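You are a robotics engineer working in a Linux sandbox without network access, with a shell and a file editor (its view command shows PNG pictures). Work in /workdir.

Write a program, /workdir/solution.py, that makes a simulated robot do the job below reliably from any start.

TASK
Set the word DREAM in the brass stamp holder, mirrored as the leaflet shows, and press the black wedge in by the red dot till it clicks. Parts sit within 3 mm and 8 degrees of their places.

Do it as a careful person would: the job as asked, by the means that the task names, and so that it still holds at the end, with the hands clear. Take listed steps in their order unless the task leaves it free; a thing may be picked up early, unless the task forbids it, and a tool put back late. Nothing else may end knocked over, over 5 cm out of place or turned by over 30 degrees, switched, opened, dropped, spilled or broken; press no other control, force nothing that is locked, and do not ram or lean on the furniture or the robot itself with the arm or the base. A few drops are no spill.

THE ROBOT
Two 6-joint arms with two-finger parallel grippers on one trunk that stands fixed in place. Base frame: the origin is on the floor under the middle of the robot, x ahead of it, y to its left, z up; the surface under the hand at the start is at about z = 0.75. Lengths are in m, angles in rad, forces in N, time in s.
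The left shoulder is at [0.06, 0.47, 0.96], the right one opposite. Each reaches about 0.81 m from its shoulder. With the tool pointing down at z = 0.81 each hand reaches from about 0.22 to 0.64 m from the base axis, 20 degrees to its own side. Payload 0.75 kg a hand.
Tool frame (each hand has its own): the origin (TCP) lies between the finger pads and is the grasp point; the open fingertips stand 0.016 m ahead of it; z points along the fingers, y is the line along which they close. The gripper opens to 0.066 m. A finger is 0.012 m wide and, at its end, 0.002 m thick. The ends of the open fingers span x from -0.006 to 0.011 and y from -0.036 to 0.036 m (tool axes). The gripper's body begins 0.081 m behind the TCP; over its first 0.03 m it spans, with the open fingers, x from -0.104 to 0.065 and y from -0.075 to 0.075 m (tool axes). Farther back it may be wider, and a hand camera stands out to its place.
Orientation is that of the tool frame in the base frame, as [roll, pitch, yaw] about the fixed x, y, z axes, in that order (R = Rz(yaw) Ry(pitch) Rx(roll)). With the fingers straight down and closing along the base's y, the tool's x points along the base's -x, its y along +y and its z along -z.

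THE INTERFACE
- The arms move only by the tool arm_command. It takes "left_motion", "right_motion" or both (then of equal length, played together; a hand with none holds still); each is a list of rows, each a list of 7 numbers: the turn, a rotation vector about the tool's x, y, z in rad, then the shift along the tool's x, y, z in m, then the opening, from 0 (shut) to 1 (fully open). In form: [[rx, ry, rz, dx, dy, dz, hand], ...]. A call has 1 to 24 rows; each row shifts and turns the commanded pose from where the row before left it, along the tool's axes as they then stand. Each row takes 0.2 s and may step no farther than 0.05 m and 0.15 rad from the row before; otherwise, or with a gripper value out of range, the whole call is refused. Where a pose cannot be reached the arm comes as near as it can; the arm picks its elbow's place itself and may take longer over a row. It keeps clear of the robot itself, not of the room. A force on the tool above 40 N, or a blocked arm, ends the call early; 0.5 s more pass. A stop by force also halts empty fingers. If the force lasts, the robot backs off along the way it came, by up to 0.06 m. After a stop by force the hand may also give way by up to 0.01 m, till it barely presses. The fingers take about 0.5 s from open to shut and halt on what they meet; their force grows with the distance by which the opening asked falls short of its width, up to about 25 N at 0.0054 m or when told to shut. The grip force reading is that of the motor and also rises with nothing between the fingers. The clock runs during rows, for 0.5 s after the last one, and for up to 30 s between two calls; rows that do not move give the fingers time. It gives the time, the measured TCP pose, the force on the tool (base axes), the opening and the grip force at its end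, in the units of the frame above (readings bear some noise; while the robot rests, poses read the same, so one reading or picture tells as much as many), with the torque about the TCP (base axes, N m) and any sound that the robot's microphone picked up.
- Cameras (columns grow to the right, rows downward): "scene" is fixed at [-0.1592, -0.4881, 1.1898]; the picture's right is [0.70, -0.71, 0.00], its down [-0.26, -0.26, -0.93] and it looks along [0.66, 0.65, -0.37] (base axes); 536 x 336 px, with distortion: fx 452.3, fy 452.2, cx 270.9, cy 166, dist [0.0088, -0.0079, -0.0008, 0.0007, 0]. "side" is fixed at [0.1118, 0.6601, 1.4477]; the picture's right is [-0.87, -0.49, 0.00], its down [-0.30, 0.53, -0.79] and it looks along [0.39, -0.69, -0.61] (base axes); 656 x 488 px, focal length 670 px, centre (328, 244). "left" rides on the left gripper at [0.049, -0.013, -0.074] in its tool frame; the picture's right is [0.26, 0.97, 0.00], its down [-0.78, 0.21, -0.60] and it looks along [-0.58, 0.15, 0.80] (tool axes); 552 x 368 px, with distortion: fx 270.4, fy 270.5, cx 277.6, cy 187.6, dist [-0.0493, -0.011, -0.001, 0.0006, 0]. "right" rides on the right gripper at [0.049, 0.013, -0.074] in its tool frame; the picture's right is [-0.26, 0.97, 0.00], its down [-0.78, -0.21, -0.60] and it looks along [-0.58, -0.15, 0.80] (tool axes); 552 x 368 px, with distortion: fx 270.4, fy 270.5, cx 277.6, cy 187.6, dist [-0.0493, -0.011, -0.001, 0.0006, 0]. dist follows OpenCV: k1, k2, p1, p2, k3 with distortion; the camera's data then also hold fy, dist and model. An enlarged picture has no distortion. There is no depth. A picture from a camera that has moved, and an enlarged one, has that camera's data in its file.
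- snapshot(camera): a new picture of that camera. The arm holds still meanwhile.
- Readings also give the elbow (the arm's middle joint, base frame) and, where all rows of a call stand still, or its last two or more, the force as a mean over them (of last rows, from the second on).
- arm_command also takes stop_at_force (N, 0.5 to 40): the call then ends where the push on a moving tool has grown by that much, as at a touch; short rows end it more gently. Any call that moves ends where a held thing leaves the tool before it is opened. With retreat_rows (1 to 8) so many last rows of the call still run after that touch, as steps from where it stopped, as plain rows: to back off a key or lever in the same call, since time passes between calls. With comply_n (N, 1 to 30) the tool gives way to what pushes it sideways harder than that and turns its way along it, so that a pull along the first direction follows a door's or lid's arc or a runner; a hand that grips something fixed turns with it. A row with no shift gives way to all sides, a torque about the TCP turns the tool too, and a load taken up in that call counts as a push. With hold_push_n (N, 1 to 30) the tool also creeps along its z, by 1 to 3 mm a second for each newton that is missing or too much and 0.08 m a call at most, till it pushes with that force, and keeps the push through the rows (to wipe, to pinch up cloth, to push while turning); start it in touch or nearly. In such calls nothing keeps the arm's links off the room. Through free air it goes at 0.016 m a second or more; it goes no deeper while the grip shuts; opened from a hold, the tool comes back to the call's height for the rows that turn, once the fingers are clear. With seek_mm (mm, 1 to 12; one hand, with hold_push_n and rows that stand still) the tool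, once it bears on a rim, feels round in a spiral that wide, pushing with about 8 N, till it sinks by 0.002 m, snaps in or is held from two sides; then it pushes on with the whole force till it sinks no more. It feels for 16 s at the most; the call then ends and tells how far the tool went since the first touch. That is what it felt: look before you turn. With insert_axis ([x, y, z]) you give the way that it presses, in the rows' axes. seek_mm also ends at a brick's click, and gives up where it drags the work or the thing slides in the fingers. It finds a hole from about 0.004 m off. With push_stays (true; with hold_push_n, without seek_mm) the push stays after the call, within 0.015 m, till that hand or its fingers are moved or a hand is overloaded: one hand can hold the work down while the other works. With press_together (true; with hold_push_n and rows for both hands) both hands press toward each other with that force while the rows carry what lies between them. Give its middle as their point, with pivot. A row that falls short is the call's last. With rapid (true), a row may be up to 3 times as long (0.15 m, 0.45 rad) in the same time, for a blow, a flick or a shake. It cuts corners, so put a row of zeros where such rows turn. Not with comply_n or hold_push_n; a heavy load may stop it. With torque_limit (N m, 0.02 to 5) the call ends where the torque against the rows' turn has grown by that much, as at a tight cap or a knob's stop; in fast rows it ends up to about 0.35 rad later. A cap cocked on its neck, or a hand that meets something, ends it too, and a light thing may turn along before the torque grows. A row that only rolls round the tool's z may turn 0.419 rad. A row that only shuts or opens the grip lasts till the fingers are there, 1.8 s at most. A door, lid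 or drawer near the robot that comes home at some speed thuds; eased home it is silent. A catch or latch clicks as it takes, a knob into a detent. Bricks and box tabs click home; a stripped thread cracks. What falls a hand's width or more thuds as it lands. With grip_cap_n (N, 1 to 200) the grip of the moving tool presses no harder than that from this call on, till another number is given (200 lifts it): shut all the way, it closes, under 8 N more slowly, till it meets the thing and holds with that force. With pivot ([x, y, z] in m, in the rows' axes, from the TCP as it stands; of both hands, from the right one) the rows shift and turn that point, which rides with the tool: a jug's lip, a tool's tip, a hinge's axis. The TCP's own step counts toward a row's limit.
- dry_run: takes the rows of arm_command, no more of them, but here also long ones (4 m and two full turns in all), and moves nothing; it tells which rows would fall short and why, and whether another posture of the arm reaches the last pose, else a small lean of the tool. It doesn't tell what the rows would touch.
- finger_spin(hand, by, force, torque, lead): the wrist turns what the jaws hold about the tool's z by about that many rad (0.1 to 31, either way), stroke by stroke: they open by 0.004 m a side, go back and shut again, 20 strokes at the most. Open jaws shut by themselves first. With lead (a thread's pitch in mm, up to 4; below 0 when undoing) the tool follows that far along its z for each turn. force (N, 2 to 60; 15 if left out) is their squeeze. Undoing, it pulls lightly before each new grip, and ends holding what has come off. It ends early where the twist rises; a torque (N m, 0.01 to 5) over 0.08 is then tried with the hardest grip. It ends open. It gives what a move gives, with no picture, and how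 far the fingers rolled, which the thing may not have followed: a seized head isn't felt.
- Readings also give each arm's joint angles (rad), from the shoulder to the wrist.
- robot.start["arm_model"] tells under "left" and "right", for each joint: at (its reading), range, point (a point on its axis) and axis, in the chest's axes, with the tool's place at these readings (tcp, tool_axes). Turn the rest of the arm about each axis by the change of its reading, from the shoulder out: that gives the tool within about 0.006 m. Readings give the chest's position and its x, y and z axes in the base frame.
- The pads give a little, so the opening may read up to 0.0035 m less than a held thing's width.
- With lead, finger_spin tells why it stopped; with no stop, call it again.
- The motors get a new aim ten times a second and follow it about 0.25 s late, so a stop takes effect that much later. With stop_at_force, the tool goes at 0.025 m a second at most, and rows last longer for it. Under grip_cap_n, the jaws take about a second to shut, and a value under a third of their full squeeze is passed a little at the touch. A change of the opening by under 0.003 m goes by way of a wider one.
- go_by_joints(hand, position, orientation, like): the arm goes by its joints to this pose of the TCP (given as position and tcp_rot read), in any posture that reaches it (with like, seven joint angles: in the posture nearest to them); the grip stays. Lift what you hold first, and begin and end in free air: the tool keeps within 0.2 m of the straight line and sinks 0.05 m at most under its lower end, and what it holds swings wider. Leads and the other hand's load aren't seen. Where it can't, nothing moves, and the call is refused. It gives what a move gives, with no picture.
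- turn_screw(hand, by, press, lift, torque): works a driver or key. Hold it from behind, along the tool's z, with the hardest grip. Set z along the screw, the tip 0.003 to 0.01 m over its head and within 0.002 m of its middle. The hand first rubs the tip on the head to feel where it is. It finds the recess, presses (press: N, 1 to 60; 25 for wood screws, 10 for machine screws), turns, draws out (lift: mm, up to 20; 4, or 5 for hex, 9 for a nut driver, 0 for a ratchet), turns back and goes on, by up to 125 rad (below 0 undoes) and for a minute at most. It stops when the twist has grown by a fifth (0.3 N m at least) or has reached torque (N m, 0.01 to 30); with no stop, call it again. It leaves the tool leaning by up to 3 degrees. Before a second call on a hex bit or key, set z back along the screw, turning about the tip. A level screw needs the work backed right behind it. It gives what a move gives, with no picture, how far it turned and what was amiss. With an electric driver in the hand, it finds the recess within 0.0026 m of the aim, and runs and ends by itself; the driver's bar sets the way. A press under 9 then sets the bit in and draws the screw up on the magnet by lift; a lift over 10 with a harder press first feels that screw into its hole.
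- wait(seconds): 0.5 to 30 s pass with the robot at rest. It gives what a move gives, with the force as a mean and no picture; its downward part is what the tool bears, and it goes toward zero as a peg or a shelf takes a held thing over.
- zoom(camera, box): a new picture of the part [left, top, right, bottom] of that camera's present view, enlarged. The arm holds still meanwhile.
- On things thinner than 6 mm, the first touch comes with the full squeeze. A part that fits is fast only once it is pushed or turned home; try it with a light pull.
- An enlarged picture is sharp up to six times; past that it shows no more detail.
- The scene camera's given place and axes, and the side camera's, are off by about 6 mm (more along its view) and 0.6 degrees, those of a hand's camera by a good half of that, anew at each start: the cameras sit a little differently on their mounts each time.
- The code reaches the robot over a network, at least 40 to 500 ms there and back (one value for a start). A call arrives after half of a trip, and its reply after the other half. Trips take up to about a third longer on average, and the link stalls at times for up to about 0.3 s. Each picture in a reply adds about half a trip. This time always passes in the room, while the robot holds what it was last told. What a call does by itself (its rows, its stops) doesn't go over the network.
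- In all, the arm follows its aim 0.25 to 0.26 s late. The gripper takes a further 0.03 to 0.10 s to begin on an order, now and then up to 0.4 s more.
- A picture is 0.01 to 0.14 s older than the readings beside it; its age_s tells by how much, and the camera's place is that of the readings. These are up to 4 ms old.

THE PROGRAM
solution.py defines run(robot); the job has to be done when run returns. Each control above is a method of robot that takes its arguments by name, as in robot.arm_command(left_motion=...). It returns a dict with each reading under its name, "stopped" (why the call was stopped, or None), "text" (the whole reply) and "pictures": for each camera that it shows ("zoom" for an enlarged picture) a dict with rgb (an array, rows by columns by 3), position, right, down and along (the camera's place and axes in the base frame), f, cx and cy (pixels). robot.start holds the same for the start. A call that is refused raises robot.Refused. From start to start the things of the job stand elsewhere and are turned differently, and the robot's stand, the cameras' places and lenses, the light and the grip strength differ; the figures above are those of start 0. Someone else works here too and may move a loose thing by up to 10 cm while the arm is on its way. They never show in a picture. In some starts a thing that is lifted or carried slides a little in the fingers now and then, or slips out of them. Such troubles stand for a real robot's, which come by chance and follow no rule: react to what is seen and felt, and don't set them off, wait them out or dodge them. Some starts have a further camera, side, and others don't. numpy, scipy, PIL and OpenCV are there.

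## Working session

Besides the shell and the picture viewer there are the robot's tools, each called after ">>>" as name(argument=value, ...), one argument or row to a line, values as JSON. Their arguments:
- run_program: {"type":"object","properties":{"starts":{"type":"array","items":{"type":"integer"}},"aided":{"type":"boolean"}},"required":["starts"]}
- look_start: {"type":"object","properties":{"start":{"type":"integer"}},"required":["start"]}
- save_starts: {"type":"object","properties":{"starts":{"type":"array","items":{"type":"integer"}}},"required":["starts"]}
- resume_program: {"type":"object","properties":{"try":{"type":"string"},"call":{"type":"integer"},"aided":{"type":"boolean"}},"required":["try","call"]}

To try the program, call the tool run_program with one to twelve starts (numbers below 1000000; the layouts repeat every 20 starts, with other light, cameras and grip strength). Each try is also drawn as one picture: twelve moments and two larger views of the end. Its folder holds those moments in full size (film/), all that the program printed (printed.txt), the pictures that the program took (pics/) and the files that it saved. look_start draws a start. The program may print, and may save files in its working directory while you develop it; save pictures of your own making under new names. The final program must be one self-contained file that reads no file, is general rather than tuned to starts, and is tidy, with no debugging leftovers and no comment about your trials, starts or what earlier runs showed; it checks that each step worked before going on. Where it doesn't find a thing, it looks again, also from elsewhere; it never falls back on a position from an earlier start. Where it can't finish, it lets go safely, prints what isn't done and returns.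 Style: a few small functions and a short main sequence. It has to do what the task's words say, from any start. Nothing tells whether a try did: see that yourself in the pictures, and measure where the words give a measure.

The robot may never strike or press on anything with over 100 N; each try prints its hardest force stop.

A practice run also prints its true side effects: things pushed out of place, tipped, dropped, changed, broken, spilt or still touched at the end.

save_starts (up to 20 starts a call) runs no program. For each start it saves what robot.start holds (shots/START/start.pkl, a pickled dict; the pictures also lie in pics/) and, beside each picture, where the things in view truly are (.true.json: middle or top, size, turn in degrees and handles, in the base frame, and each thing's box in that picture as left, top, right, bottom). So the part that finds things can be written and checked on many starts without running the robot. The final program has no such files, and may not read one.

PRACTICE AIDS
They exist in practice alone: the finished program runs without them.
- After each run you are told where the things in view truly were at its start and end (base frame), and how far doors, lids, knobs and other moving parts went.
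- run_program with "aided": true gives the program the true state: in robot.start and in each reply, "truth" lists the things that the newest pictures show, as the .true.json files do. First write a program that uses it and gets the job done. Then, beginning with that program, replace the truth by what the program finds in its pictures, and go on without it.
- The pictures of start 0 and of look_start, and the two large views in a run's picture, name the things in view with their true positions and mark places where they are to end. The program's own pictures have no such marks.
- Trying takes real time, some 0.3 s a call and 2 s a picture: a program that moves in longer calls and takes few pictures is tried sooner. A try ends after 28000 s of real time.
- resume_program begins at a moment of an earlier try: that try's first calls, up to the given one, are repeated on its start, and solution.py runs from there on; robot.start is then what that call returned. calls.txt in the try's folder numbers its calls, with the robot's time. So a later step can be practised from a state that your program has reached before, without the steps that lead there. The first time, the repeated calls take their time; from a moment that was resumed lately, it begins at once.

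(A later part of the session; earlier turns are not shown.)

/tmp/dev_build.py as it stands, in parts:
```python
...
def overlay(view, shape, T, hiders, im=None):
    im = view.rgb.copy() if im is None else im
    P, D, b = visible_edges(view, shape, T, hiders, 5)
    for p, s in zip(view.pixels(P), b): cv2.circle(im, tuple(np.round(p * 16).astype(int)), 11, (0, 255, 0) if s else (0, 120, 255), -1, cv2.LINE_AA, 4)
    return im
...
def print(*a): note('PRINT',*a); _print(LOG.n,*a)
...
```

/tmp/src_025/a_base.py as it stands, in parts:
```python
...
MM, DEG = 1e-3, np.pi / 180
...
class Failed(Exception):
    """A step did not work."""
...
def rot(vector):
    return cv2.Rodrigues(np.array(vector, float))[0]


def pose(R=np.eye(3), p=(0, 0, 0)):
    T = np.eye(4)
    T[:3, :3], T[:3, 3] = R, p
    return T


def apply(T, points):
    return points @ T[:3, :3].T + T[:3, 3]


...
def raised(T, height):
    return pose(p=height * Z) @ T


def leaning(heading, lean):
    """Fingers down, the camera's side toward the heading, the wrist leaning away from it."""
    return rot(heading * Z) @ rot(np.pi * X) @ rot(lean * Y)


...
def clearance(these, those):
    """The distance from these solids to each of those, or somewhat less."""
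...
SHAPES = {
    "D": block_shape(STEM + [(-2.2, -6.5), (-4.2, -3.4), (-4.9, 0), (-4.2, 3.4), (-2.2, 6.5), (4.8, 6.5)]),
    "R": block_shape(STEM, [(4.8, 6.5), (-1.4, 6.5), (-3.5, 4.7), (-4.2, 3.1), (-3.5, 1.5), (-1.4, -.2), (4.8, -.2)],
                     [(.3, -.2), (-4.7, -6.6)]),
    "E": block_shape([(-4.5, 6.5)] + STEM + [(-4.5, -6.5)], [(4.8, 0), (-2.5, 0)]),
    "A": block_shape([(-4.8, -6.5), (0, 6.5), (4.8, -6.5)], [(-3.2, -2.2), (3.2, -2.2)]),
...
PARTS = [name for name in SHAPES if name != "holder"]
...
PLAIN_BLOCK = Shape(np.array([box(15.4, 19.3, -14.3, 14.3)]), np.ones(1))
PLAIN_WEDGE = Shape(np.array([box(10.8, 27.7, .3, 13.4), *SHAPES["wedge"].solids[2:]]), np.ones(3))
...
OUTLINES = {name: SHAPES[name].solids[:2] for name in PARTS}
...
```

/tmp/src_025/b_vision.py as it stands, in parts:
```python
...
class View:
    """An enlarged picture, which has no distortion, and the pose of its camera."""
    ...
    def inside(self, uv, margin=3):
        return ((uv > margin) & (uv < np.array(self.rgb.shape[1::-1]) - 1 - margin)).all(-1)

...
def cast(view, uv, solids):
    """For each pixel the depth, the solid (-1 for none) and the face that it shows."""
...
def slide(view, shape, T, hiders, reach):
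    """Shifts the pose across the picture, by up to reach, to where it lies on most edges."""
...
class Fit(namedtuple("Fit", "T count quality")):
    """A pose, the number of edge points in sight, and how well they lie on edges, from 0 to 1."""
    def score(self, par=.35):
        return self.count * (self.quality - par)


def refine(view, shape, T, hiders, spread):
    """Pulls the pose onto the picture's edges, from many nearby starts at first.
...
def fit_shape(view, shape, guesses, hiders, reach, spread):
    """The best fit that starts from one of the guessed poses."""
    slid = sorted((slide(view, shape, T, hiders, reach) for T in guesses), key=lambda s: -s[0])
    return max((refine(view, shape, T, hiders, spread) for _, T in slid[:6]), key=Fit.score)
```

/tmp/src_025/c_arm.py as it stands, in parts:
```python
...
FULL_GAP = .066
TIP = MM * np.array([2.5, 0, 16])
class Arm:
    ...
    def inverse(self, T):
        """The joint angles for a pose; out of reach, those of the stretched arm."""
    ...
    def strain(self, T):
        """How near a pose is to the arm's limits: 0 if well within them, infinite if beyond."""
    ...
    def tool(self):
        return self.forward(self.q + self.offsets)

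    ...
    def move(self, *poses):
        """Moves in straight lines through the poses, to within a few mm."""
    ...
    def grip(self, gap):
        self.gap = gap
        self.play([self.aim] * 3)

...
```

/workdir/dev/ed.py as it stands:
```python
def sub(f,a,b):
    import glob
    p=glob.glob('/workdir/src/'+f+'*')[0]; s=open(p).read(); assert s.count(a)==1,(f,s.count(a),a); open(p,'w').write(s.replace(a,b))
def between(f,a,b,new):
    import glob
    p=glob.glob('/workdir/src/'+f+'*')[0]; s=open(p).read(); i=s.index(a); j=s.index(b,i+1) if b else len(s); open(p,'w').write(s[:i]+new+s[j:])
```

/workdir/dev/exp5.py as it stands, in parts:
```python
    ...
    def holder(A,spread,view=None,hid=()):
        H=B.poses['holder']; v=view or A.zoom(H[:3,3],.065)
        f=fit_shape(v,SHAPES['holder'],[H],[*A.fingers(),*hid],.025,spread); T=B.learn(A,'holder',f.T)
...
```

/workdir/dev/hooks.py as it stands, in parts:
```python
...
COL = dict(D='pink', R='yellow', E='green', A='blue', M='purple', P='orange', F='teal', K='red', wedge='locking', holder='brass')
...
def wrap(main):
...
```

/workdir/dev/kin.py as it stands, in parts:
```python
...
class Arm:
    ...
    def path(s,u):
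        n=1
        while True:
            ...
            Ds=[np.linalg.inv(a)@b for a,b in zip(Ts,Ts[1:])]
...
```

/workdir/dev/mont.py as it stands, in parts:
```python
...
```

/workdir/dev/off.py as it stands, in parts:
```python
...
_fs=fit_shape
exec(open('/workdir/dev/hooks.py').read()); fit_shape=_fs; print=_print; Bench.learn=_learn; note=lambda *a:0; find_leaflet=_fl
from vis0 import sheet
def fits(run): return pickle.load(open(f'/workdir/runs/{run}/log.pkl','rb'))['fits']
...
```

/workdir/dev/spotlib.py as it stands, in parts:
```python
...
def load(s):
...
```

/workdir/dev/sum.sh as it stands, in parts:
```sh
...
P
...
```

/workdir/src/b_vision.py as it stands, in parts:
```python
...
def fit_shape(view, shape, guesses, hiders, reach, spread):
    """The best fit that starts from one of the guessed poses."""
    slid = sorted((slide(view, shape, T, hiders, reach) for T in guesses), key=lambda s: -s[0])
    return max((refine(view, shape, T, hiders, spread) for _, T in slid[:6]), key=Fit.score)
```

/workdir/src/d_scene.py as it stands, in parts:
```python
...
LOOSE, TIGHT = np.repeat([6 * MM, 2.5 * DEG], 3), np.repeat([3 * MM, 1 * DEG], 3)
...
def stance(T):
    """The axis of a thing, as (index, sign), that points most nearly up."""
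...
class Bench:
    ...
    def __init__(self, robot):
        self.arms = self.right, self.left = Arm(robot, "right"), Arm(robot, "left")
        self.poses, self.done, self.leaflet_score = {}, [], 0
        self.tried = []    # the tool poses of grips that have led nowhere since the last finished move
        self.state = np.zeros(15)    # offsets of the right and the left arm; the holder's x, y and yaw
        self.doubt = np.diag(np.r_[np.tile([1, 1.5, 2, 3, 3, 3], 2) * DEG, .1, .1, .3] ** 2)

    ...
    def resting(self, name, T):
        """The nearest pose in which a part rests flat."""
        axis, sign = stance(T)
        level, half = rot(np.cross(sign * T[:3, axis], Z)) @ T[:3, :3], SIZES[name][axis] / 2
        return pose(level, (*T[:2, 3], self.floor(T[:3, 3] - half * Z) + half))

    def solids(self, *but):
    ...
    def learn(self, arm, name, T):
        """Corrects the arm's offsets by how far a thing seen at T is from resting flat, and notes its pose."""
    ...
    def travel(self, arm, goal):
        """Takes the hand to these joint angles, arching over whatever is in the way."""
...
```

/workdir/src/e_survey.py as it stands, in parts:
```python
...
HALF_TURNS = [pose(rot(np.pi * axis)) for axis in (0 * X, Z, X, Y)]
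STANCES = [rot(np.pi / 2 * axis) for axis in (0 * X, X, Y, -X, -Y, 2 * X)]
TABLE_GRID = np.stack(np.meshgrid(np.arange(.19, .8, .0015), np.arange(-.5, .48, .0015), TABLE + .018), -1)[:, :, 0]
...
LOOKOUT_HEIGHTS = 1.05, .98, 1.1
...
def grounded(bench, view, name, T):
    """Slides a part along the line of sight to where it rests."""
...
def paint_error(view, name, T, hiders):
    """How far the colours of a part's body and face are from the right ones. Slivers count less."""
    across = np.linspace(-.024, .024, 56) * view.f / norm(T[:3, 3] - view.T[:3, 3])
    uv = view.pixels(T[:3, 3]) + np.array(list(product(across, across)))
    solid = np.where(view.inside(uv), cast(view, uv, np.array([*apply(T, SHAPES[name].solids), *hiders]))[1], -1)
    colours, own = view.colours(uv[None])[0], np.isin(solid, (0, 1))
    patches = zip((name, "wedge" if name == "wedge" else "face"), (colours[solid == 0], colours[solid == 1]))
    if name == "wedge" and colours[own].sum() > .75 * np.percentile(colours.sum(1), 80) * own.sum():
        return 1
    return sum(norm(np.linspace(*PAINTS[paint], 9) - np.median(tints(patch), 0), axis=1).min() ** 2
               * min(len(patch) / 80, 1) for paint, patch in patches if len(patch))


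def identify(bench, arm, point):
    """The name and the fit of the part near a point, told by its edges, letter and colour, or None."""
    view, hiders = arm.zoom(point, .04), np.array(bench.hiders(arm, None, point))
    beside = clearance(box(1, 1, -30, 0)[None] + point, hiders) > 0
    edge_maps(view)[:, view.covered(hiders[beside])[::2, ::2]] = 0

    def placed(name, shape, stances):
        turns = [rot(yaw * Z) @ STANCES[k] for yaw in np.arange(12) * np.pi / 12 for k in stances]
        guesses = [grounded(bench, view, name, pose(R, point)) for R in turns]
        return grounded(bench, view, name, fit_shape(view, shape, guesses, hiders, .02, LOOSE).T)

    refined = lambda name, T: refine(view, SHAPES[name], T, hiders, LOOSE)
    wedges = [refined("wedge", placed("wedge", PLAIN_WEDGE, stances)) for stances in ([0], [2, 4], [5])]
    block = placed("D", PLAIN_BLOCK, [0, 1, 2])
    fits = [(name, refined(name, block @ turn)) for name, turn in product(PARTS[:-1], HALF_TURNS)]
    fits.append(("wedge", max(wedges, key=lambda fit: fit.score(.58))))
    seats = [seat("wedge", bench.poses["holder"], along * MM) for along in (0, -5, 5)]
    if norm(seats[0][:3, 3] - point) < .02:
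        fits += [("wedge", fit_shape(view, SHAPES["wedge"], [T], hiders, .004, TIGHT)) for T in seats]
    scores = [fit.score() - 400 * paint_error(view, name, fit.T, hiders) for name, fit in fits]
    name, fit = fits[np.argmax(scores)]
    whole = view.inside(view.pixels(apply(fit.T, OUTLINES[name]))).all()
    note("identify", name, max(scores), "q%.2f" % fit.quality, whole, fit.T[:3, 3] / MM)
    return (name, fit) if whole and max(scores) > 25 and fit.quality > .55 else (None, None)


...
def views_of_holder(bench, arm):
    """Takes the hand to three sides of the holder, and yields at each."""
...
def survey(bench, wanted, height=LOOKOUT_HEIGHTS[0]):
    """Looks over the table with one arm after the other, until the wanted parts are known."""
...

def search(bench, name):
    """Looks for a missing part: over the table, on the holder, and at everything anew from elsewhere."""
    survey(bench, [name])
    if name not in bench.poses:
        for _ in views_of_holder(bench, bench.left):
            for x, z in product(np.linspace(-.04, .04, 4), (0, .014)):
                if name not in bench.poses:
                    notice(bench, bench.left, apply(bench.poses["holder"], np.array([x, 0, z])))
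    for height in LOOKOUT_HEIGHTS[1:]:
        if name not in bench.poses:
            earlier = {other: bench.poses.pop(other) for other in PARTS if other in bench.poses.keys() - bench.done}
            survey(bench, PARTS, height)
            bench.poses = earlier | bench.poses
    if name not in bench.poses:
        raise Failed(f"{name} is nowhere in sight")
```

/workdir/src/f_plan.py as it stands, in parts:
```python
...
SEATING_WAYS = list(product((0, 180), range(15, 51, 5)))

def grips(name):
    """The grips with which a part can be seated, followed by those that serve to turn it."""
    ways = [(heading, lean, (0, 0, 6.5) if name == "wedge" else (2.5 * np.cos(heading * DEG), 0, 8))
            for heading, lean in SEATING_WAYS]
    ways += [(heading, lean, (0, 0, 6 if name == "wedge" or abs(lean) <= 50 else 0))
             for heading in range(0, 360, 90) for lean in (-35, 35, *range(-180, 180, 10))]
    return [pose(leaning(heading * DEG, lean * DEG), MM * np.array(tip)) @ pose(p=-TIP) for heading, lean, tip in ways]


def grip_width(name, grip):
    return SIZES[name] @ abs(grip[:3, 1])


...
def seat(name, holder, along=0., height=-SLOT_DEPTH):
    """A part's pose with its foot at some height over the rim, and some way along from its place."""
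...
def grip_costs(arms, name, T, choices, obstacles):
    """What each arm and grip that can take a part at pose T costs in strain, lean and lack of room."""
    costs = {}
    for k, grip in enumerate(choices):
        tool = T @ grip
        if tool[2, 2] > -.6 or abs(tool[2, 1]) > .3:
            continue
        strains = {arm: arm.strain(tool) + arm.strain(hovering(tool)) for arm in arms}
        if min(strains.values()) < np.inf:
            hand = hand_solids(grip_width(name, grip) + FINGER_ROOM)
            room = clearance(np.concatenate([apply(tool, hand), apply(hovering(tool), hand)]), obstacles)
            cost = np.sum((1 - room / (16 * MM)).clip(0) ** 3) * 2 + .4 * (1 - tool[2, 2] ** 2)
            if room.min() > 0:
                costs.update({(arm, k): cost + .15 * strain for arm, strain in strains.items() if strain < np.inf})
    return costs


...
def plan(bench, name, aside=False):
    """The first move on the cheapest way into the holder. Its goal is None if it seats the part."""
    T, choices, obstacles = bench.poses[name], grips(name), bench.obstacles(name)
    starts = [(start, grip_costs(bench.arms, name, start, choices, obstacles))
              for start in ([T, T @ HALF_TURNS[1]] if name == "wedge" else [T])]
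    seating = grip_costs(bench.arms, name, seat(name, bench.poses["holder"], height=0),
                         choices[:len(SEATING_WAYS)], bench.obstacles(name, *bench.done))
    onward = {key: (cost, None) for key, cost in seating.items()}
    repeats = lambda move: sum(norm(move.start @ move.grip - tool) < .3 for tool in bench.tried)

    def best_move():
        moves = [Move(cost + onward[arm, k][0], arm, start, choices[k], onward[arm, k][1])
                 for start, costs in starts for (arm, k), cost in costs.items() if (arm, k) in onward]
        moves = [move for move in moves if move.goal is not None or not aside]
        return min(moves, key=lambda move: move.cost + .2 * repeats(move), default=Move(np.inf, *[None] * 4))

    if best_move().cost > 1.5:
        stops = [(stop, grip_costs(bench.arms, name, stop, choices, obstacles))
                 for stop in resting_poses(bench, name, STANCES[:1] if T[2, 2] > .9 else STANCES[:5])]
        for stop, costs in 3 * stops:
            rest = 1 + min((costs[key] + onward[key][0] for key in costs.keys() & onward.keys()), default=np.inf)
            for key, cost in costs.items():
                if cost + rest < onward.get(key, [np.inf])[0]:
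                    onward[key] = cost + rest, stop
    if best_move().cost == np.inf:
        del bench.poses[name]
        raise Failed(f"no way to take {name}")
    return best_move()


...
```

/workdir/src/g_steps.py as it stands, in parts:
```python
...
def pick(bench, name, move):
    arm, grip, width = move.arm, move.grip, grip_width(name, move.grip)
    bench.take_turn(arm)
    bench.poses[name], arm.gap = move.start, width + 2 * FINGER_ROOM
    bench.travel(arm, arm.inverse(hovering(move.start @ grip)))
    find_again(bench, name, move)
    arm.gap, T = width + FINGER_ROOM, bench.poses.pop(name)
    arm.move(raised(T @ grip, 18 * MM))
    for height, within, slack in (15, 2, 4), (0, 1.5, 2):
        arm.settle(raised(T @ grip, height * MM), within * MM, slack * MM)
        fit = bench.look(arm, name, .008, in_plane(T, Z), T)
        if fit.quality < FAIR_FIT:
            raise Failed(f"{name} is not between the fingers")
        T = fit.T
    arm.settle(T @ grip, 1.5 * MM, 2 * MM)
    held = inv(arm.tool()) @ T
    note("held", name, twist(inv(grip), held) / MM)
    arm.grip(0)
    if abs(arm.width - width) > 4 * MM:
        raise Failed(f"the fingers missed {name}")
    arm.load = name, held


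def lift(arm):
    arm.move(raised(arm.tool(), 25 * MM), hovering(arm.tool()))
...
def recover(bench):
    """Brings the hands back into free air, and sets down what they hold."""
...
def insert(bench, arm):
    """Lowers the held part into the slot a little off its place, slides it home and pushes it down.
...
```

View /workdir/view/m.png

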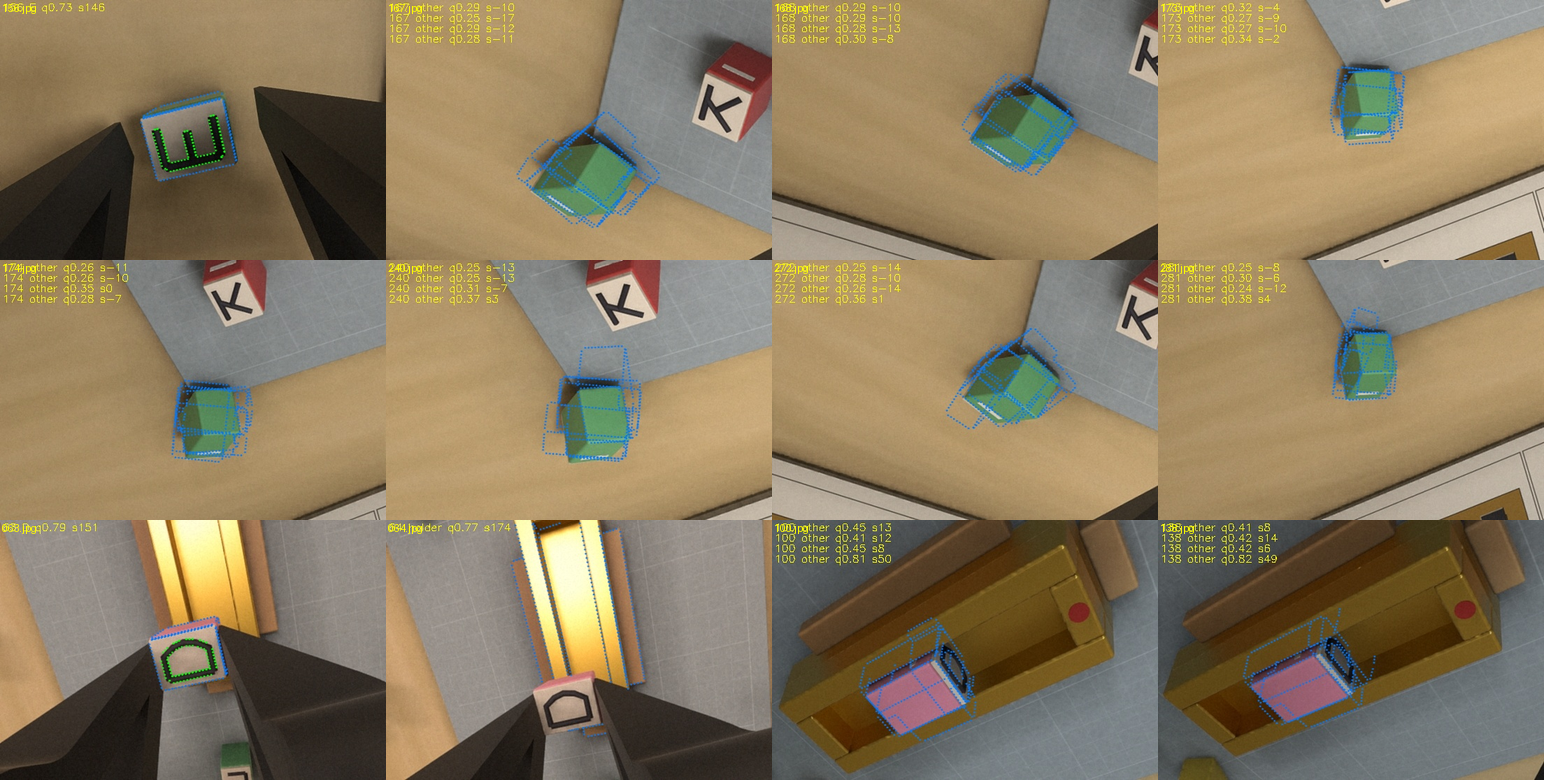

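```bash
cd /workdir && cat > dev/t44.py <<'E'
import sys,time; sys.path.insert(0,'dev')
from off import *
from multiprocessing import Pool
cv2.setNumThreads(1)
def view(f): p=f['pic']; return View(dict(rgb=cv2.imdecode(p['png'],1),f=p['f'],cx=p['cx'],cy=p['cy']),f['cam'])
F=fits('026_start62')
def job(a):
    n,N,top,sp=a
    f=[f for f in F if f['n']==n and len(f['guesses'])==36][0]; v=view(f); h=np.array(f['hiders']); point=f['guesses'][0][:3,3]
    t=time.process_time()
    turns=Rotation.random(N,random_state=n).as_matrix()
    slid=sorted((slide(v,PLAIN_BLOCK,pose(R,point),h,.02) for R in turns),key=lambda s:-s[0]); t1=time.process_time()-t
    fs=[refine(v,PLAIN_BLOCK,T,h,sp*LOOSE) for _,T in slid[:top]]
    k=int(np.argmax([x.score() for x in fs])); b=fs[k]
    fs2=[refine(v,SHAPES['E'],b.T@t_,h,LOOSE) for t_ in HALF_TURNS]; e=max(fs2,key=Fit.score)
    return f'{n} k{k} q{b.quality:.2f} s{b.score():.0f} | q{e.quality:.2f} s{e.score():.0f} p{400*paint_error(v,"E",e.T,h):.0f} {e.T[2,:3].round(2)} {(e.T[:3,3]/MM).round()} t{t1:.1f}/{time.process_time()-t:.1f}', overlay(v,SHAPES['E'],e.T,h)
ns=[167,168,173,174,231,232,240,241,251,272,280,281]
for N,top,sp in (500,6,np.r_[1,1,1,4,4,4]),(500,20,np.r_[1,1,1,4,4,4]),(1500,6,np.r_[1,1,1,3,3,3]):
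    with Pool(2) as P: out=P.map(job,[(n,N,top,sp) for n in ns])
    print(N,top); print('\n'.join(o[0] for o in out))
ims=[cv2.resize(o[1],(384,256),interpolation=cv2.INTER_AREA) for o in out]
cv2.imwrite('view/a.png',np.vstack([np.hstack(ims[k:k+4]) for k in range(0,12,4)])[...,::-1])
E
python3 dev/t44.py; grep -B8 "between the fingers" runs/026_start{49,61,64,71}/trace.txt | cut -d/ -f3 | cut -c10-110
```

```text
500 6
167 k4 q0.50 s23 | q0.71 s75 p7 [ 0.32 -0.84 -0.45] [ 606. -282.  769.] t1.5/1.7
168 k0 q0.47 s20 | q0.44 s18 p2 [-0.43  0.53 -0.73] [ 609. -282.  765.] t1.4/1.6
173 k3 q0.51 s21 | q0.51 s29 p3 [-0.47  0.53 -0.71] [ 621. -290.  749.] t1.2/1.4
174 k3 q0.76 s48 | q0.76 s68 p3 [ 0.32 -0.84 -0.45] [ 607. -283.  769.] t1.2/1.4
231 k3 q0.52 s28 | q0.73 s83 p2 [ 0.32 -0.84 -0.44] [ 605. -285.  768.] t1.6/1.8
232 k1 q0.79 s67 | q0.74 s84 p3 [ 0.32 -0.84 -0.43] [ 606. -285.  768.] t1.3/1.6
240 k1 q0.78 s55 | q0.76 s77 p3 [ 0.32 -0.85 -0.43] [ 607. -283.  770.] t1.3/1.5
241 k2 q0.50 s21 | q0.49 s29 p0 [ 0.15 -0.33 -0.93] [ 627. -295.  743.] t1.2/1.4
251 k1 q0.52 s17 | q0.62 s38 p0 [-0.49  0.74 -0.46] [ 592. -262.  780.] t1.5/1.6
272 k1 q0.44 s12 | q0.41 s11 p1 [ 0.8  -0.04 -0.6 ] [ 606. -287.  765.] t1.3/1.4
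280 k4 q0.47 s15 | q0.42 s16 p112 [-0.36  0.33  0.87] [ 595. -276.  786.] t1.3/1.5
281 k0 q0.80 s48 | q0.77 s65 p4 [ 0.32 -0.84 -0.45] [ 610. -284.  768.] t1.2/1.3
500 20
167 k6 q0.77 s62 | q0.73 s78 p5 [ 0.31 -0.84 -0.45] [ 607. -282.  768.] t1.4/1.8
168 k8 q0.80 s65 | q0.73 s78 p6 [ 0.31 -0.84 -0.45] [ 608. -282.  767.] t1.4/1.8
173 k3 q0.51 s21 | q0.51 s29 p3 [-0.47  0.53 -0.71] [ 621. -290.  749.] t1.2/1.6
174 k3 q0.76 s48 | q0.76 s68 p3 [ 0.32 -0.84 -0.45] [ 607. -283.  769.] t1.3/1.8
231 k3 q0.52 s28 | q0.73 s83 p2 [ 0.32 -0.84 -0.44] [ 605. -285.  768.] t1.5/2.0
232 k1 q0.79 s67 | q0.74 s84 p3 [ 0.32 -0.84 -0.43] [ 606. -285.  768.] t1.3/1.7
240 k1 q0.78 s55 | q0.76 s77 p3 [ 0.32 -0.85 -0.43] [ 607. -283.  770.] t1.4/1.9
241 k6 q0.70 s36 | q0.62 s29 p1 [ 0.18 -0.72 -0.68] [ 617. -285.  754.] t1.3/1.7
251 k19 q0.55 s18 | q0.57 s23 p3 [-0.62 -0.41 -0.67] [ 594. -264.  779.] t1.3/1.8
272 k10 q0.80 s60 | q0.72 s71 p6 [ 0.32 -0.84 -0.45] [ 607. -285.  768.] t1.6/2.1
280 k4 q0.47 s15 | q0.42 s16 p112 [-0.36  0.33  0.87] [ 595. -276.  786.] t1.2/1.6
281 k13 q0.80 s48 | q0.77 s65 p4 [ 0.32 -0.84 -0.45] [ 610. -284.  768.] t1.1/1.5
1500 6
167 k2 q0.44 s16 | q0.38 s7 p30 [-0.51  0.64  0.57] [ 589. -274.  789.] t3.8/4.0
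168 k4 q0.80 s65 | q0.73 s78 p5 [ 0.31 -0.84 -0.45] [ 608. -282.  767.] t3.6/3.8
173 k4 q0.50 s20 | q0.51 s28 p2 [-0.46  0.53 -0.71] [ 620. -290.  750.] t3.6/3.8
174 k1 q0.47 s16 | q0.41 s11 p19 [-0.49  0.63  0.6 ] [ 593. -275.  784.] t3.8/3.9
231 k0 q0.76 s61 | q0.74 s84 p3 [ 0.32 -0.84 -0.44] [ 605. -285.  768.] t3.8/4.0
232 k1 q0.79 s67 | q0.73 s84 p3 [ 0.32 -0.84 -0.43] [ 606. -285.  768.] t4.4/4.6
240 k1 q0.50 s20 | q0.43 s15 p1 [ 0.43  0.54 -0.72] [ 594. -276.  779.] t3.9/4.1
241 k4 q0.47 s17 | q0.42 s13 p0 [-0.66  0.19 -0.73] [ 614. -290.  756.] t3.9/4.0
251 k4 q0.53 s20 | q0.51 s24 p1 [ 0.28 -0.84 -0.47] [ 599. -268.  775.] t3.6/3.7
272 k2 q0.80 s60 | q0.72 s71 p7 [ 0.32 -0.84 -0.45] [ 607. -285.  768.] t3.4/3.6
280 k2 q0.44 s11 | q0.41 s10 p19 [-0.52  0.7   0.49] [ 596. -276.  787.] t3.4/3.6
281 k0 q0.80 s48 | q0.77 s65 p4 [ 0.32 -0.84 -0.45] [ 610. -284.  768.] t3.1/3.3
-146 sits R [-2.4  0.4  2.1 -0.3  0.5 -0.3] q0.83
-146 move E left c1.2 at [0.496 0.144] h-108 l-0 -> [0.33 0.  ]
-151 identify E 116.8 q0.75 True [495.4 139.8 773.8]
-151 learn l E [495.3 140.  773.4] 2+1 162
-152 fit P q0.76 s154
-152 learn l P [458.3 118.9 773.7] 2+1 -89
-153 fit F q0.00 s-inf
-156 fit E q0.05 s-93
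:156 PRINT Trying again: E is not between the fingers

-51 identify wedge 98.1 q0.75 True [ 326.6 -202.3  771. ]
-51 learn r wedge [ 327.7 -202.   769.9] 2+1 32
-51 move D right c1.1 at [ 0.448 -0.022] h-145 l-10 -> [ 0.27 -0.24]
-53 identify D 135.9 q0.75 True [451.9 -22.7 775.1]
-53 learn r D [452.3 -22.5 773.9] 2+1 125
-54 fit P q0.78 s134
-54 learn r P [460.1  17.7 774. ] 2+1 -90
-57 fit D q0.09 s-103
:57 PRINT Trying again: D is not between the fingers

-104 fit R q0.59 s105
-104 held R [-0.8  0.8  1.2 11.7 -3.5 -7.6]
-109 fit R q0.67 s105
-109 load R [-0.1 -0.2 -0.8 -1.2  0.3  0.8] q0.67
-116 move R right c0.1 at [ 0.3  -0.04] h100 l20 -> seat
-121 identify R 145.5 q0.86 True [299.4 -43.7 765.5]
-121 learn r R [299.9 -43.3 765.5] 2+1 -80
-124 fit R q0.01 s-125
:124 PRINT Trying again: R is not between the fingers

-178 down E [ -0.1   0.7 -11.8]
-182 fit holder q0.56 s114
-183 fit E q0.82 s164
-183 sits E [-3.2 -1.  -0.4 -1.   0.4  0.3] q0.82
-183 move A right c0.4 at [ 0.347 -0.156] h72 l30 -> seat
-186 identify A 188.5 q0.91 True [ 348.4 -156.5  764.5]
-186 learn r A [ 347.7 -157.   764.3] 2+1 -108
-190 fit A q0.02 s-88
:190 PRINT Trying again: A is not between the fingers
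```

```bash
cd /workdir && grep -h "identify" runs/026_start62/trace.txt | tr -d '[]' | awk '$4>25 && $6=="True" && $7>480 && $7<530 && $8>-125 && $8<10' | cut -c1-70; python3 dev/mont.py m.png 4 0.7 runs/026_start62/dbg/{204,215,220,219}.jpg
```

```text
215 identify wedge 98.0 q0.86 True 507.8  -7.6 779.2
219 identify wedge 27.5 q0.49 True 522.2 -55.3 778.2
220 identify A 30.0 q0.77 True 505.4 -88.3 792.1
356 identify wedge 95.0 q0.85 True 506.3  -6.7 780.2
362 identify D 102.5 q0.78 True 505.5 -97.9 787.6
489 identify R 89.1 q0.73 True 508.5 -79.6 786.4
500 identify A 46.2 q0.73 True 505.5 -92.8 792.2
501 identify R 28.1 q0.62 True  502.2 -104.6  779.5
693 identify wedge 56.5 q0.65 True 508.3  -6.4 779.7
697 identify wedge 31.7 q0.66 True 505.4 -59.9 781.6
834 identify wedge 94.2 q0.85 True 506.9  -6.4 780. 
976 identify wedge 50.9 q0.66 True 511.1  -5.9 780.6
1115 identify R 48.4 q0.62 True 501.8 -11.3 787.7
1116 identify R 25.4 q0.47 True 507.7  -2.6 791.7
1117 identify wedge 33.6 q0.63 True 520.4 -36.  773.9
1119 identify R 26.1 q0.63 True 505.5 -52.6 781.9
1318 identify wedge 34.4 q0.56 True 519.7 -54.7 772.3
1458 identify R 41.5 q0.56 True 512.4 -10.9 778.3
1460 identify wedge 31.0 q0.65 True 505.3 -56.6 780.7
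1589 identify wedge 50.9 q0.66 True 502.9  -7.8 781.1
1600 identify wedge 90.0 q0.84 True 506.3  -4.2 779.3
1604 identify R 27.0 q0.64 True 505.5 -52.3 783.7
1741 identify wedge 92.0 q0.86 True 506.3  -3.7 779.9
1745 identify wedge 32.4 q0.67 True 505.  -57.2 781.6
```

View /workdir/view/m.png

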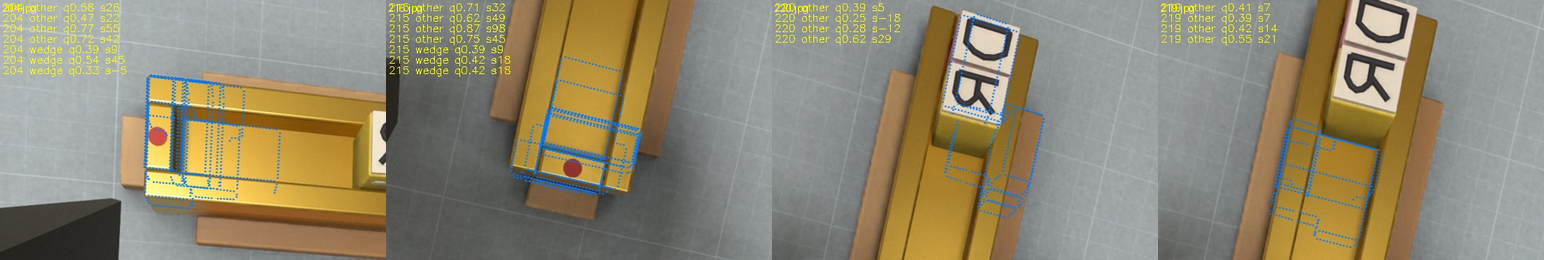

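```bash
cd /workdir && cat > /tmp/e.py <<'E'
import sys; sys.path.insert(0,'/workdir/dev')
from ed import *
sub('b_','''for _, T in slid[:6]), key=Fit.score)''','''for _, T in slid[:max(6, len(slid) // 8)]), key=Fit.score)''')
sub('d_','''        """The nearest pose in which a part rests flat."""
        axis, sign = stance(T)
''','''        """The nearest pose in which a part rests flat. A part that leans on something is left as it is."""
        axis, sign = stance(T)
        if abs(T[2, axis]) < np.cos(12 * DEG):
            return T
''')
sub('d_','''        self.tried = []''','''        self.lost = None    # a part that was not found lying flat
        self.tried = []''')
sub('e_','''STANCES = [''','''ANY_TURNS = Rotation.random(500, np.random.default_rng(0)).as_matrix()
STANCES = [''')
sub('e_','''    solid = np.where(view.inside(uv), cast(view, uv, np.array([*apply(T, SHAPES[name].solids), *hiders]))[1], -1)
''','''    solids = apply(T, OUTLINES[name] if name == "wedge" else SHAPES[name].solids)
    solid = np.where(view.inside(uv), cast(view, uv, np.array([*solids, *hiders]))[1], -1)
''')
sub('e_','''    def placed(name, shape, stances):
        turns = [rot(yaw * Z) @ STANCES[k] for yaw in np.arange(12) * np.pi / 12 for k in stances]
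        guesses = [grounded(bench, view, name, pose(R, point)) for R in turns]
        return grounded(bench, view, name, fit_shape(view, shape, guesses, hiders, .02, LOOSE).T)

    refined = lambda name, T: refine(view, SHAPES[name], T, hiders, LOOSE)
    wedges = [refined("wedge", placed("wedge", PLAIN_WEDGE, stances)) for stances in ([0], [2, 4], [5])]
    block = placed("D", PLAIN_BLOCK, [0, 1, 2])
''','''    def placed(name, turns, spread=LOOSE):
        guesses = [grounded(bench, view, name, pose(R, point)) for R in turns]
        plain = PLAIN_WEDGE if name == "wedge" else PLAIN_BLOCK
        return grounded(bench, view, name, fit_shape(view, plain, guesses, hiders, .02, spread).T)

    flat = lambda *stances: [rot(yaw * Z) @ STANCES[k] for yaw in np.arange(12) * np.pi / 12 for k in stances]
    refined = lambda name, T: refine(view, SHAPES[name], T, hiders, LOOSE)
    wedges = [refined("wedge", placed("wedge", turns)) for turns in (flat(0), flat(2, 4), flat(5))]
    block = placed("D", flat(0, 1, 2))
''')
sub('e_','''    scores = [fit.score() - 400''','''    if bench.lost:
        T = placed(bench.lost, ANY_TURNS, LOOSE * (1, 1, 1, 4, 4, 4))
        fits += [(bench.lost, fit) for turn in HALF_TURNS if (fit := refined(bench.lost, T @ turn)).quality > .66]
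    scores = [fit.score() - 400''')
between('e_','def search(bench, name):',None,'''def search_holder(bench, name):
    for _ in views_of_holder(bench, bench.left):
        for x, z in product(np.linspace(-.04, .04, 4), (0, .014)):
            found, fit = identify(bench, bench.left, apply(bench.poses["holder"], np.array([x, 0, z])))
            if found == name and fit.quality > .66:
                return bench.learn(bench.left, name, fit.T)


def search(bench, name):
    """Looks for a missing part: over the table, on the holder, and at everything anew from elsewhere."""
    survey(bench, [name])
    if name not in bench.poses:
        bench.lost = name
        search_holder(bench, name)
    for height in LOOKOUT_HEIGHTS[1:]:
        if name not in bench.poses:
            earlier = {other: bench.poses.pop(other) for other in PARTS if other in bench.poses.keys() - bench.done}
            survey(bench, PARTS, height)
            bench.poses = earlier | bench.poses
    if name not in bench.poses:
        raise Failed(f"{name} is nowhere in sight")
''')
sub('g_','''    arm.load = name, held


def lift''','''    arm.load, bench.lost = (name, held), None


def lift''')
between('f_','def grips(name):','def grip_width','''def grip_at(R, tip=(0, 0, 0)):
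    return pose(R, MM * np.array(tip)) @ pose(p=-TIP)


def grips(name):
    """The grips with which a part can be seated, followed by those that serve to turn it."""
    ways = [(heading, lean, (0, 0, 6.5) if name == "wedge" else (2.5 * np.cos(heading * DEG), 0, 8))
            for heading, lean in SEATING_WAYS]
    ways += [(heading, lean, (0, 0, 6 if name == "wedge" or abs(lean) <= 50 else 0))
             for heading in range(0, 360, 90) for lean in (-35, 35, *range(-180, 180, 10))]
    return [grip_at(leaning(heading * DEG, lean * DEG), tip) for heading, lean, tip in ways]


# For a part that has fallen awkwardly: grips from end to end, and by the little that stands out of the slot.
ENDWAYS_GRIPS = [grip_at(rot(turn * DEG * Z) @ STANCES[k]) for turn in range(0, 360, 15) for k in (1, 3)]
SHALLOW_GRIPS = [grip_at(leaning(heading * DEG, lean * DEG)) @ pose(p=-4.5 * MM * Z)
                 for heading in range(0, 360, 90) for lean in (-90, 90)]


''')
sub('f_','abs(tool[2, 1]) > .3:','abs(tool[2, 1]) > .4:')
sub('f_','''    starts = [(start''','''    for spare in ENDWAYS_GRIPS, SHALLOW_GRIPS:
        if not grip_costs(bench.arms, name, T, choices, obstacles):
            choices += spare
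    starts = [(start''')
E
python3 /tmp/e.py; cat dev/main.py; cat dev/replay.py; cat dev/mk.sh; sed -n 60,75p runs/026_start68/calls.txt | cut -c1-150
```

```text
run=wrap(run)
import sys,pickle
run,a,b=sys.argv[1],int(sys.argv[2]),int(sys.argv[3])
L=pickle.load(open(f'/workdir/runs/{run}/log.pkl','rb'))['log']
calls=[(n+1,c,k) for n,(c,k,r) in enumerate(L) if a<=n<b and c!='zoom']
open('/workdir/solution.py','w').write('CALLS='+repr(calls)+'''
def run(robot):
    def show(n,r):
        side=[x for x in CALLS[0][2] if 'motion' in x][0][:-7]
        T={t['name'].split()[0]:t for c in (side,'scene') for t in robot.snapshot(camera=c)['truth']}
        w,h=T['locking'],T['brass']
        print(n,[round((x-y)*1e3) for x,y in zip(w['centre'],h['centre'])],'yaw',w['yaw'],'tilt',w.get('tilt'),w.get('foot_top_z'),'holder',h['centre'][:2],r.get('heard') or '')
    show(0,{})
    for n,c,k in CALLS: show(n,getattr(robot,c)(**k))
''')
#!/bin/sh
cd /workdir; cat src/*.py "$@" > solution.py; python3 -m py_compile solution.py && wc -l solution.py
60 152.1 s arm_command
61 157.5 s arm_command
62 159.7 s arm_command
63 159.8 s zoom
64 160.3 s zoom
65 161.8 s arm_command
66 162.6 s arm_command
67 163.6 s arm_command
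68 165.2 s arm_command
69 167.5 s arm_command
70 168.3 s go_by_joints
71 169.2 s go_by_joints
72 173.8 s arm_command
73 173.9 s zoom
74 175.3 s zoom
75 181.3 s arm_command
```

```bash
cd /workdir && cat > dev/main_drop.py <<'E'

_insert=insert; DROPPED=set()
def insert(bench,arm):
    name=arm.load[0]
    if name not in DROPPED:
        DROPPED.add(name); holder=bench.poses['holder']
        rng=np.random.default_rng([int(abs(holder[0,3])*1e7),len(DROPPED)])
        mode=rng.choice(['slot','slot','rim','edge','edge'])
        if mode=='slot': T=seat(name,holder,rng.uniform(-12,-6)*MM*(name!='wedge'),rng.uniform(20,45)*MM)@pose(rot(rng.uniform(-20,20)*DEG*Y),(0,rng.uniform(-2,2)*MM,0))
        elif mode=='rim': T=seat(name,holder,rng.uniform(-20,5)*MM,rng.uniform(30,45)*MM)@pose(rot(rng.uniform(-20,20)*DEG*Y),(0,rng.uniform(-25,25)*MM,0))
        else:
            T=max((seat(name,holder,rng.uniform(-80,80)*MM,10*MM)@pose(rot(rng.uniform(-20,20)*DEG*Y),(0,-rng.uniform(92,108)*MM,0)) for _ in range(4)),key=lambda T:clearance(apply(T,OUTLINES[name]),bench.solids('holder')).min())
        tool=T@inv(arm.load[1])
        if arm.strain(tool)<np.inf:
            bench.travel(arm,arm.inverse(raised(tool,.03))); arm.move(tool); arm.grip(min(arm.width+.02,FULL_GAP))
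            arm.load=None
            arm.move(raised(arm.tool(),.04))
            t=[t for c in (arm.side,'scene') for t in LOG.snapshot(camera=c).get('truth',[]) if t['name'].startswith(COL[name])]
            raise Failed(f'DROP {name} {mode} '+(str([(apply(inv(holder),np.array(t[0]['centre']))/MM).round(),t[0].get('tilt')]) if t else '?'))
    return _insert(bench,arm)
def persist(step, bench, name):
    for failures in range(5):
        try:
            if failures: recover(bench)
            return step(bench, name)
        except Failed as trouble:
            print("Trying again:", trouble)
    raise Failed(f"too many tries with {name}")
run=wrap(run)
E
dev/mk.sh dev/hooks.py dev/main.py
```

```text
1308 solution.py
```

>>> run_program(
  starts=[68,62],
)

```text
start 68: the program ran to its end; ended at 573 s after 325 calls; force stops 0; side effects: none; picture: runs/027_start68/film.png
truly, at the start (base frame, m): pink letter block middle [0.429, -0.141, 0.773], turned 150.0 degrees; yellow letter block middle [0.545, -0.11, 0.773], turned 68.0 degrees; green letter block middle [0.5, -0.121, 0.773], turned -3.0 degrees; blue letter block middle [0.434, 0.078, 0.773], turned 141.0 degrees; purple letter block middle [0.443, -0.232, 0.773], turned -25.0 degrees; locking wedge middle [0.342, -0.021, 0.763], turned 5.0 degrees; orange letter block middle [0.46, 0.115, 0.773], turned -90.0 degrees; brass stamp holder middle [0.505, -0.01, 0.77], turned -90.0 degrees; lettering board middle [0.505, -0.01, 0.757], turned -90.0 degrees; red letter block middle [0.545, -0.195, 0.773], turned -90.0 degrees; teal letter block middle [0.545, 0.175, 0.773], turned 90.0 degrees; stamp leaflet middle [0.762, 0.103, 0.883], turned -98.0 degrees
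truly, at the end (base frame, m): pink letter block middle [0.503, -0.046, 0.785], turned -90.0 degrees; yellow letter block middle [0.503, -0.03, 0.785], turned -90.0 degrees; green letter block middle [0.503, -0.014, 0.785], turned -90.0 degrees; blue letter block middle [0.503, 0.002, 0.785], turned -91.0 degrees; purple letter block middle [0.503, 0.02, 0.785], turned -89.0 degrees; locking wedge middle [0.502, 0.034, 0.784], turned -90.0 degrees; red letter block middle [0.544, -0.193, 0.773], turned -90.0 degrees; orange letter block middle [0.458, 0.117, 0.773], turned -90.0 degrees; teal letter block middle [0.543, 0.177, 0.773], turned 90.0 degrees
316 SOUND ['heard: snap']
325 calls 325 cpu 83

start 62: the program ran to its end; ended at 651 s after 348 calls; force stops 0; side effects: none; picture: runs/027_start62/film.png
truly, at the start (base frame, m): pink letter block middle [0.559, 0.086, 0.773], turned 36.0 degrees; yellow letter block middle [0.5, 0.168, 0.773], turned -90.0 degrees; green letter block middle [0.468, -0.344, 0.765], turned 13.0 degrees; blue letter block middle [0.316, 0.206, 0.765], turned 6.0 degrees; purple letter block middle [0.418, 0.085, 0.773], turned 130.0 degrees; locking wedge middle [0.41, 0.025, 0.771], turned -23.0 degrees; orange letter block middle [0.46, 0.065, 0.773], turned -90.0 degrees; red letter block middle [0.545, -0.245, 0.773], turned -90.0 degrees; brass stamp holder middle [0.505, -0.06, 0.77], turned -90.0 degrees; teal letter block middle [0.545, 0.125, 0.773], turned 90.0 degrees; lettering board middle [0.505, -0.06, 0.757], turned -90.0 degrees; stamp leaflet middle [0.771, -0.163, 0.883], turned -83.0 degrees
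truly, at the end (base frame, m): pink letter block middle [0.506, -0.099, 0.785], turned -90.0 degrees; yellow letter block middle [0.506, -0.083, 0.785], turned -90.0 degrees; green letter block middle [0.506, -0.067, 0.785], turned -90.0 degrees; blue letter block middle [0.506, -0.051, 0.785], turned -90.0 degrees; purple letter block middle [0.506, -0.035, 0.785], turned -90.0 degrees; locking wedge middle [0.505, -0.019, 0.784], turned -89.0 degrees; red letter block middle [0.545, -0.245, 0.773], turned -90.0 degrees; slotted stand middle [0.505, 0.68, 0.76], turned -90.0 degrees; teal letter block middle [0.545, 0.125, 0.773], turned 90.0 degrees; orange letter block middle [0.46, 0.065, 0.773], turned -90.0 degrees
344 SOUND ['heard: snap']
348 calls 348 cpu 75
```

```bash
cd /workdir && ls runs | tail -3 && dev/sum.sh 027 && dev/mk.sh dev/hooks.py dev/main_drop.py
```

```text
026_start71
027_start62
027_start68
== 027_start62
|46 Dl-20> |72 Dr15 ^ (-0,-12) s1.3 |107 Rl50 ^ (1,-13) s-0.1 |141 Er20 ^ (-1,-11) s-0.7 |178 Al-0> |201 Ar20 ^ ^ (-0,-12) s0.5 |253 Ml0> |277 Mr25 ^ (-1,-11) s-0.9 |313 wl40 ^ snap (-0,-13)
== 027_start68
|47 Dr20 ^ (1,-13) s-0.1 |83 Rr-20> |102 Rr25 ^ (1,-12) s1.1 |136 Er-0> |159 Er30 ^ (1,-12) s1.2 |187 Al0> |215 Ar30 ^ (0,-11) s0.5 |253 Mr35 ^ (1,-12) s-0.5 |285 wl15 ^ snap (-2,-8)
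1336 solution.py
```

>>> run_program(
  starts=[65,70],
  aided=true,
)

```text
start 65: the program ran to its end; ended at 667 s after 227 calls; force stops 0; side effects: none; picture: runs/028_start65/film.png
truly, at the start (base frame, m): pink letter block middle [0.417, -0.293, 0.765], turned -37.0 degrees; yellow letter block middle [0.467, -0.106, 0.773], turned 66.0 degrees; green letter block middle [0.412, 0.024, 0.773], turned -104.0 degrees; blue letter block middle [0.576, -0.022, 0.773], turned -61.0 degrees; purple letter block middle [0.432, -0.017, 0.773], turned -174.0 degrees; locking wedge middle [0.356, -0.064, 0.763], turned 94.0 degrees; orange letter block middle [0.46, 0.115, 0.773], turned -90.0 degrees; brass stamp holder middle [0.505, -0.01, 0.77], turned -90.0 degrees; lettering board middle [0.505, -0.01, 0.757], turned -90.0 degrees; red letter block middle [0.545, -0.195, 0.773], turned -90.0 degrees; teal letter block middle [0.545, 0.175, 0.773], turned 90.0 degrees
truly, at the end (base frame, m): pink letter block middle [0.505, -0.032, 0.785], turned -90.0 degrees; yellow letter block middle [0.467, -0.106, 0.773], turned 66.0 degrees; green letter block middle [0.412, 0.024, 0.773], turned -104.0 degrees; blue letter block middle [0.576, -0.022, 0.773], turned -61.0 degrees; purple letter block middle [0.432, -0.017, 0.773], turned -174.0 degrees; locking wedge middle [0.356, -0.064, 0.763], turned 94.0 degrees; red letter block middle [0.545, -0.195, 0.773], turned -90.0 degrees; orange letter block middle [0.46, 0.115, 0.773], turned -90.0 degrees; teal letter block middle [0.545, 0.175, 0.773], turned 90.0 degrees
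65 Trying again: DROP D slot [array([24., 10.,  3.]), 0]
106 Trying again: D is no longer where it was
145 Trying again: D is no longer where it was
186 Trying again: D is no longer where it was
223 Trying again: D is no longer where it was
223 Not done: D, R, E, A, M, wedge (too many tries with D)
227 calls 227 cpu 204

start 70: the program ran to its end; ended at 1265 s after 553 calls; force stops 0; side effects: none; picture: runs/028_start70/film.png
truly, at the start (base frame, m): pink letter block middle [0.327, -0.047, 0.765], turned -24.0 degrees; yellow letter block middle [0.408, -0.13, 0.773], turned -151.0 degrees; green letter block middle [0.484, -0.146, 0.773], turned 5.0 degrees; blue letter block middle [0.456, 0.036, 0.773], turned -164.0 degrees; purple letter block middle [0.532, 0.14, 0.773], turned -9.0 degrees; locking wedge middle [0.468, -0.097, 0.771], turned -159.0 degrees; orange letter block middle [0.46, 0.115, 0.773], turned -90.0 degrees; red letter block middle [0.545, -0.195, 0.773], turned -90.0 degrees; brass stamp holder middle [0.505, -0.01, 0.77], turned -90.0 degrees; lettering board middle [0.505, -0.01, 0.757], turned -90.0 degrees; teal letter block middle [0.545, 0.175, 0.773], turned 90.0 degrees; stamp leaflet middle [0.758, -0.102, 0.883], turned -101.0 degrees
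truly, at the end (base frame, m): pink letter block middle [0.506, -0.049, 0.785], turned -90.0 degrees; yellow letter block middle [0.506, -0.033, 0.785], turned -90.0 degrees; green letter block middle [0.506, -0.017, 0.785], turned -90.0 degrees; blue letter block middle [0.505, 0.0, 0.785], turned -89.0 degrees; purple letter block middle [0.509, 0.026, 0.789], turned -72.0 degrees; locking wedge middle [0.468, -0.097, 0.771], turned -159.0 degrees; red letter block middle [0.545, -0.195, 0.773], turned -90.0 degrees; orange letter block middle [0.46, 0.115, 0.773], turned -90.0 degrees; teal letter block middle [0.545, 0.175, 0.773], turned 90.0 degrees
61 Trying again: DROP D edge [array([  -2., -114.,  -17.]), 0]
122 Trying again: DROP R edge [array([  17., -143.,  -24.]), 90]
146 Trying again: stopped in row 1 (right hand): the held thing left the tool; the commanded pose is now the measured one
183 Trying again: R lies otherwise than it did
319 Trying again: DROP A edge [array([   0., -152.,  -22.]), 90]
423 Trying again: DROP M slot [array([-35.,  -1.,   7.]), 56]
456 Trying again: no way to take M
487 Trying again: no way to take M
518 Trying again: no way to take M
549 Trying again: no way to take M
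549 Not done: M, wedge (too many tries with M)
553 calls 553 cpu 307
```

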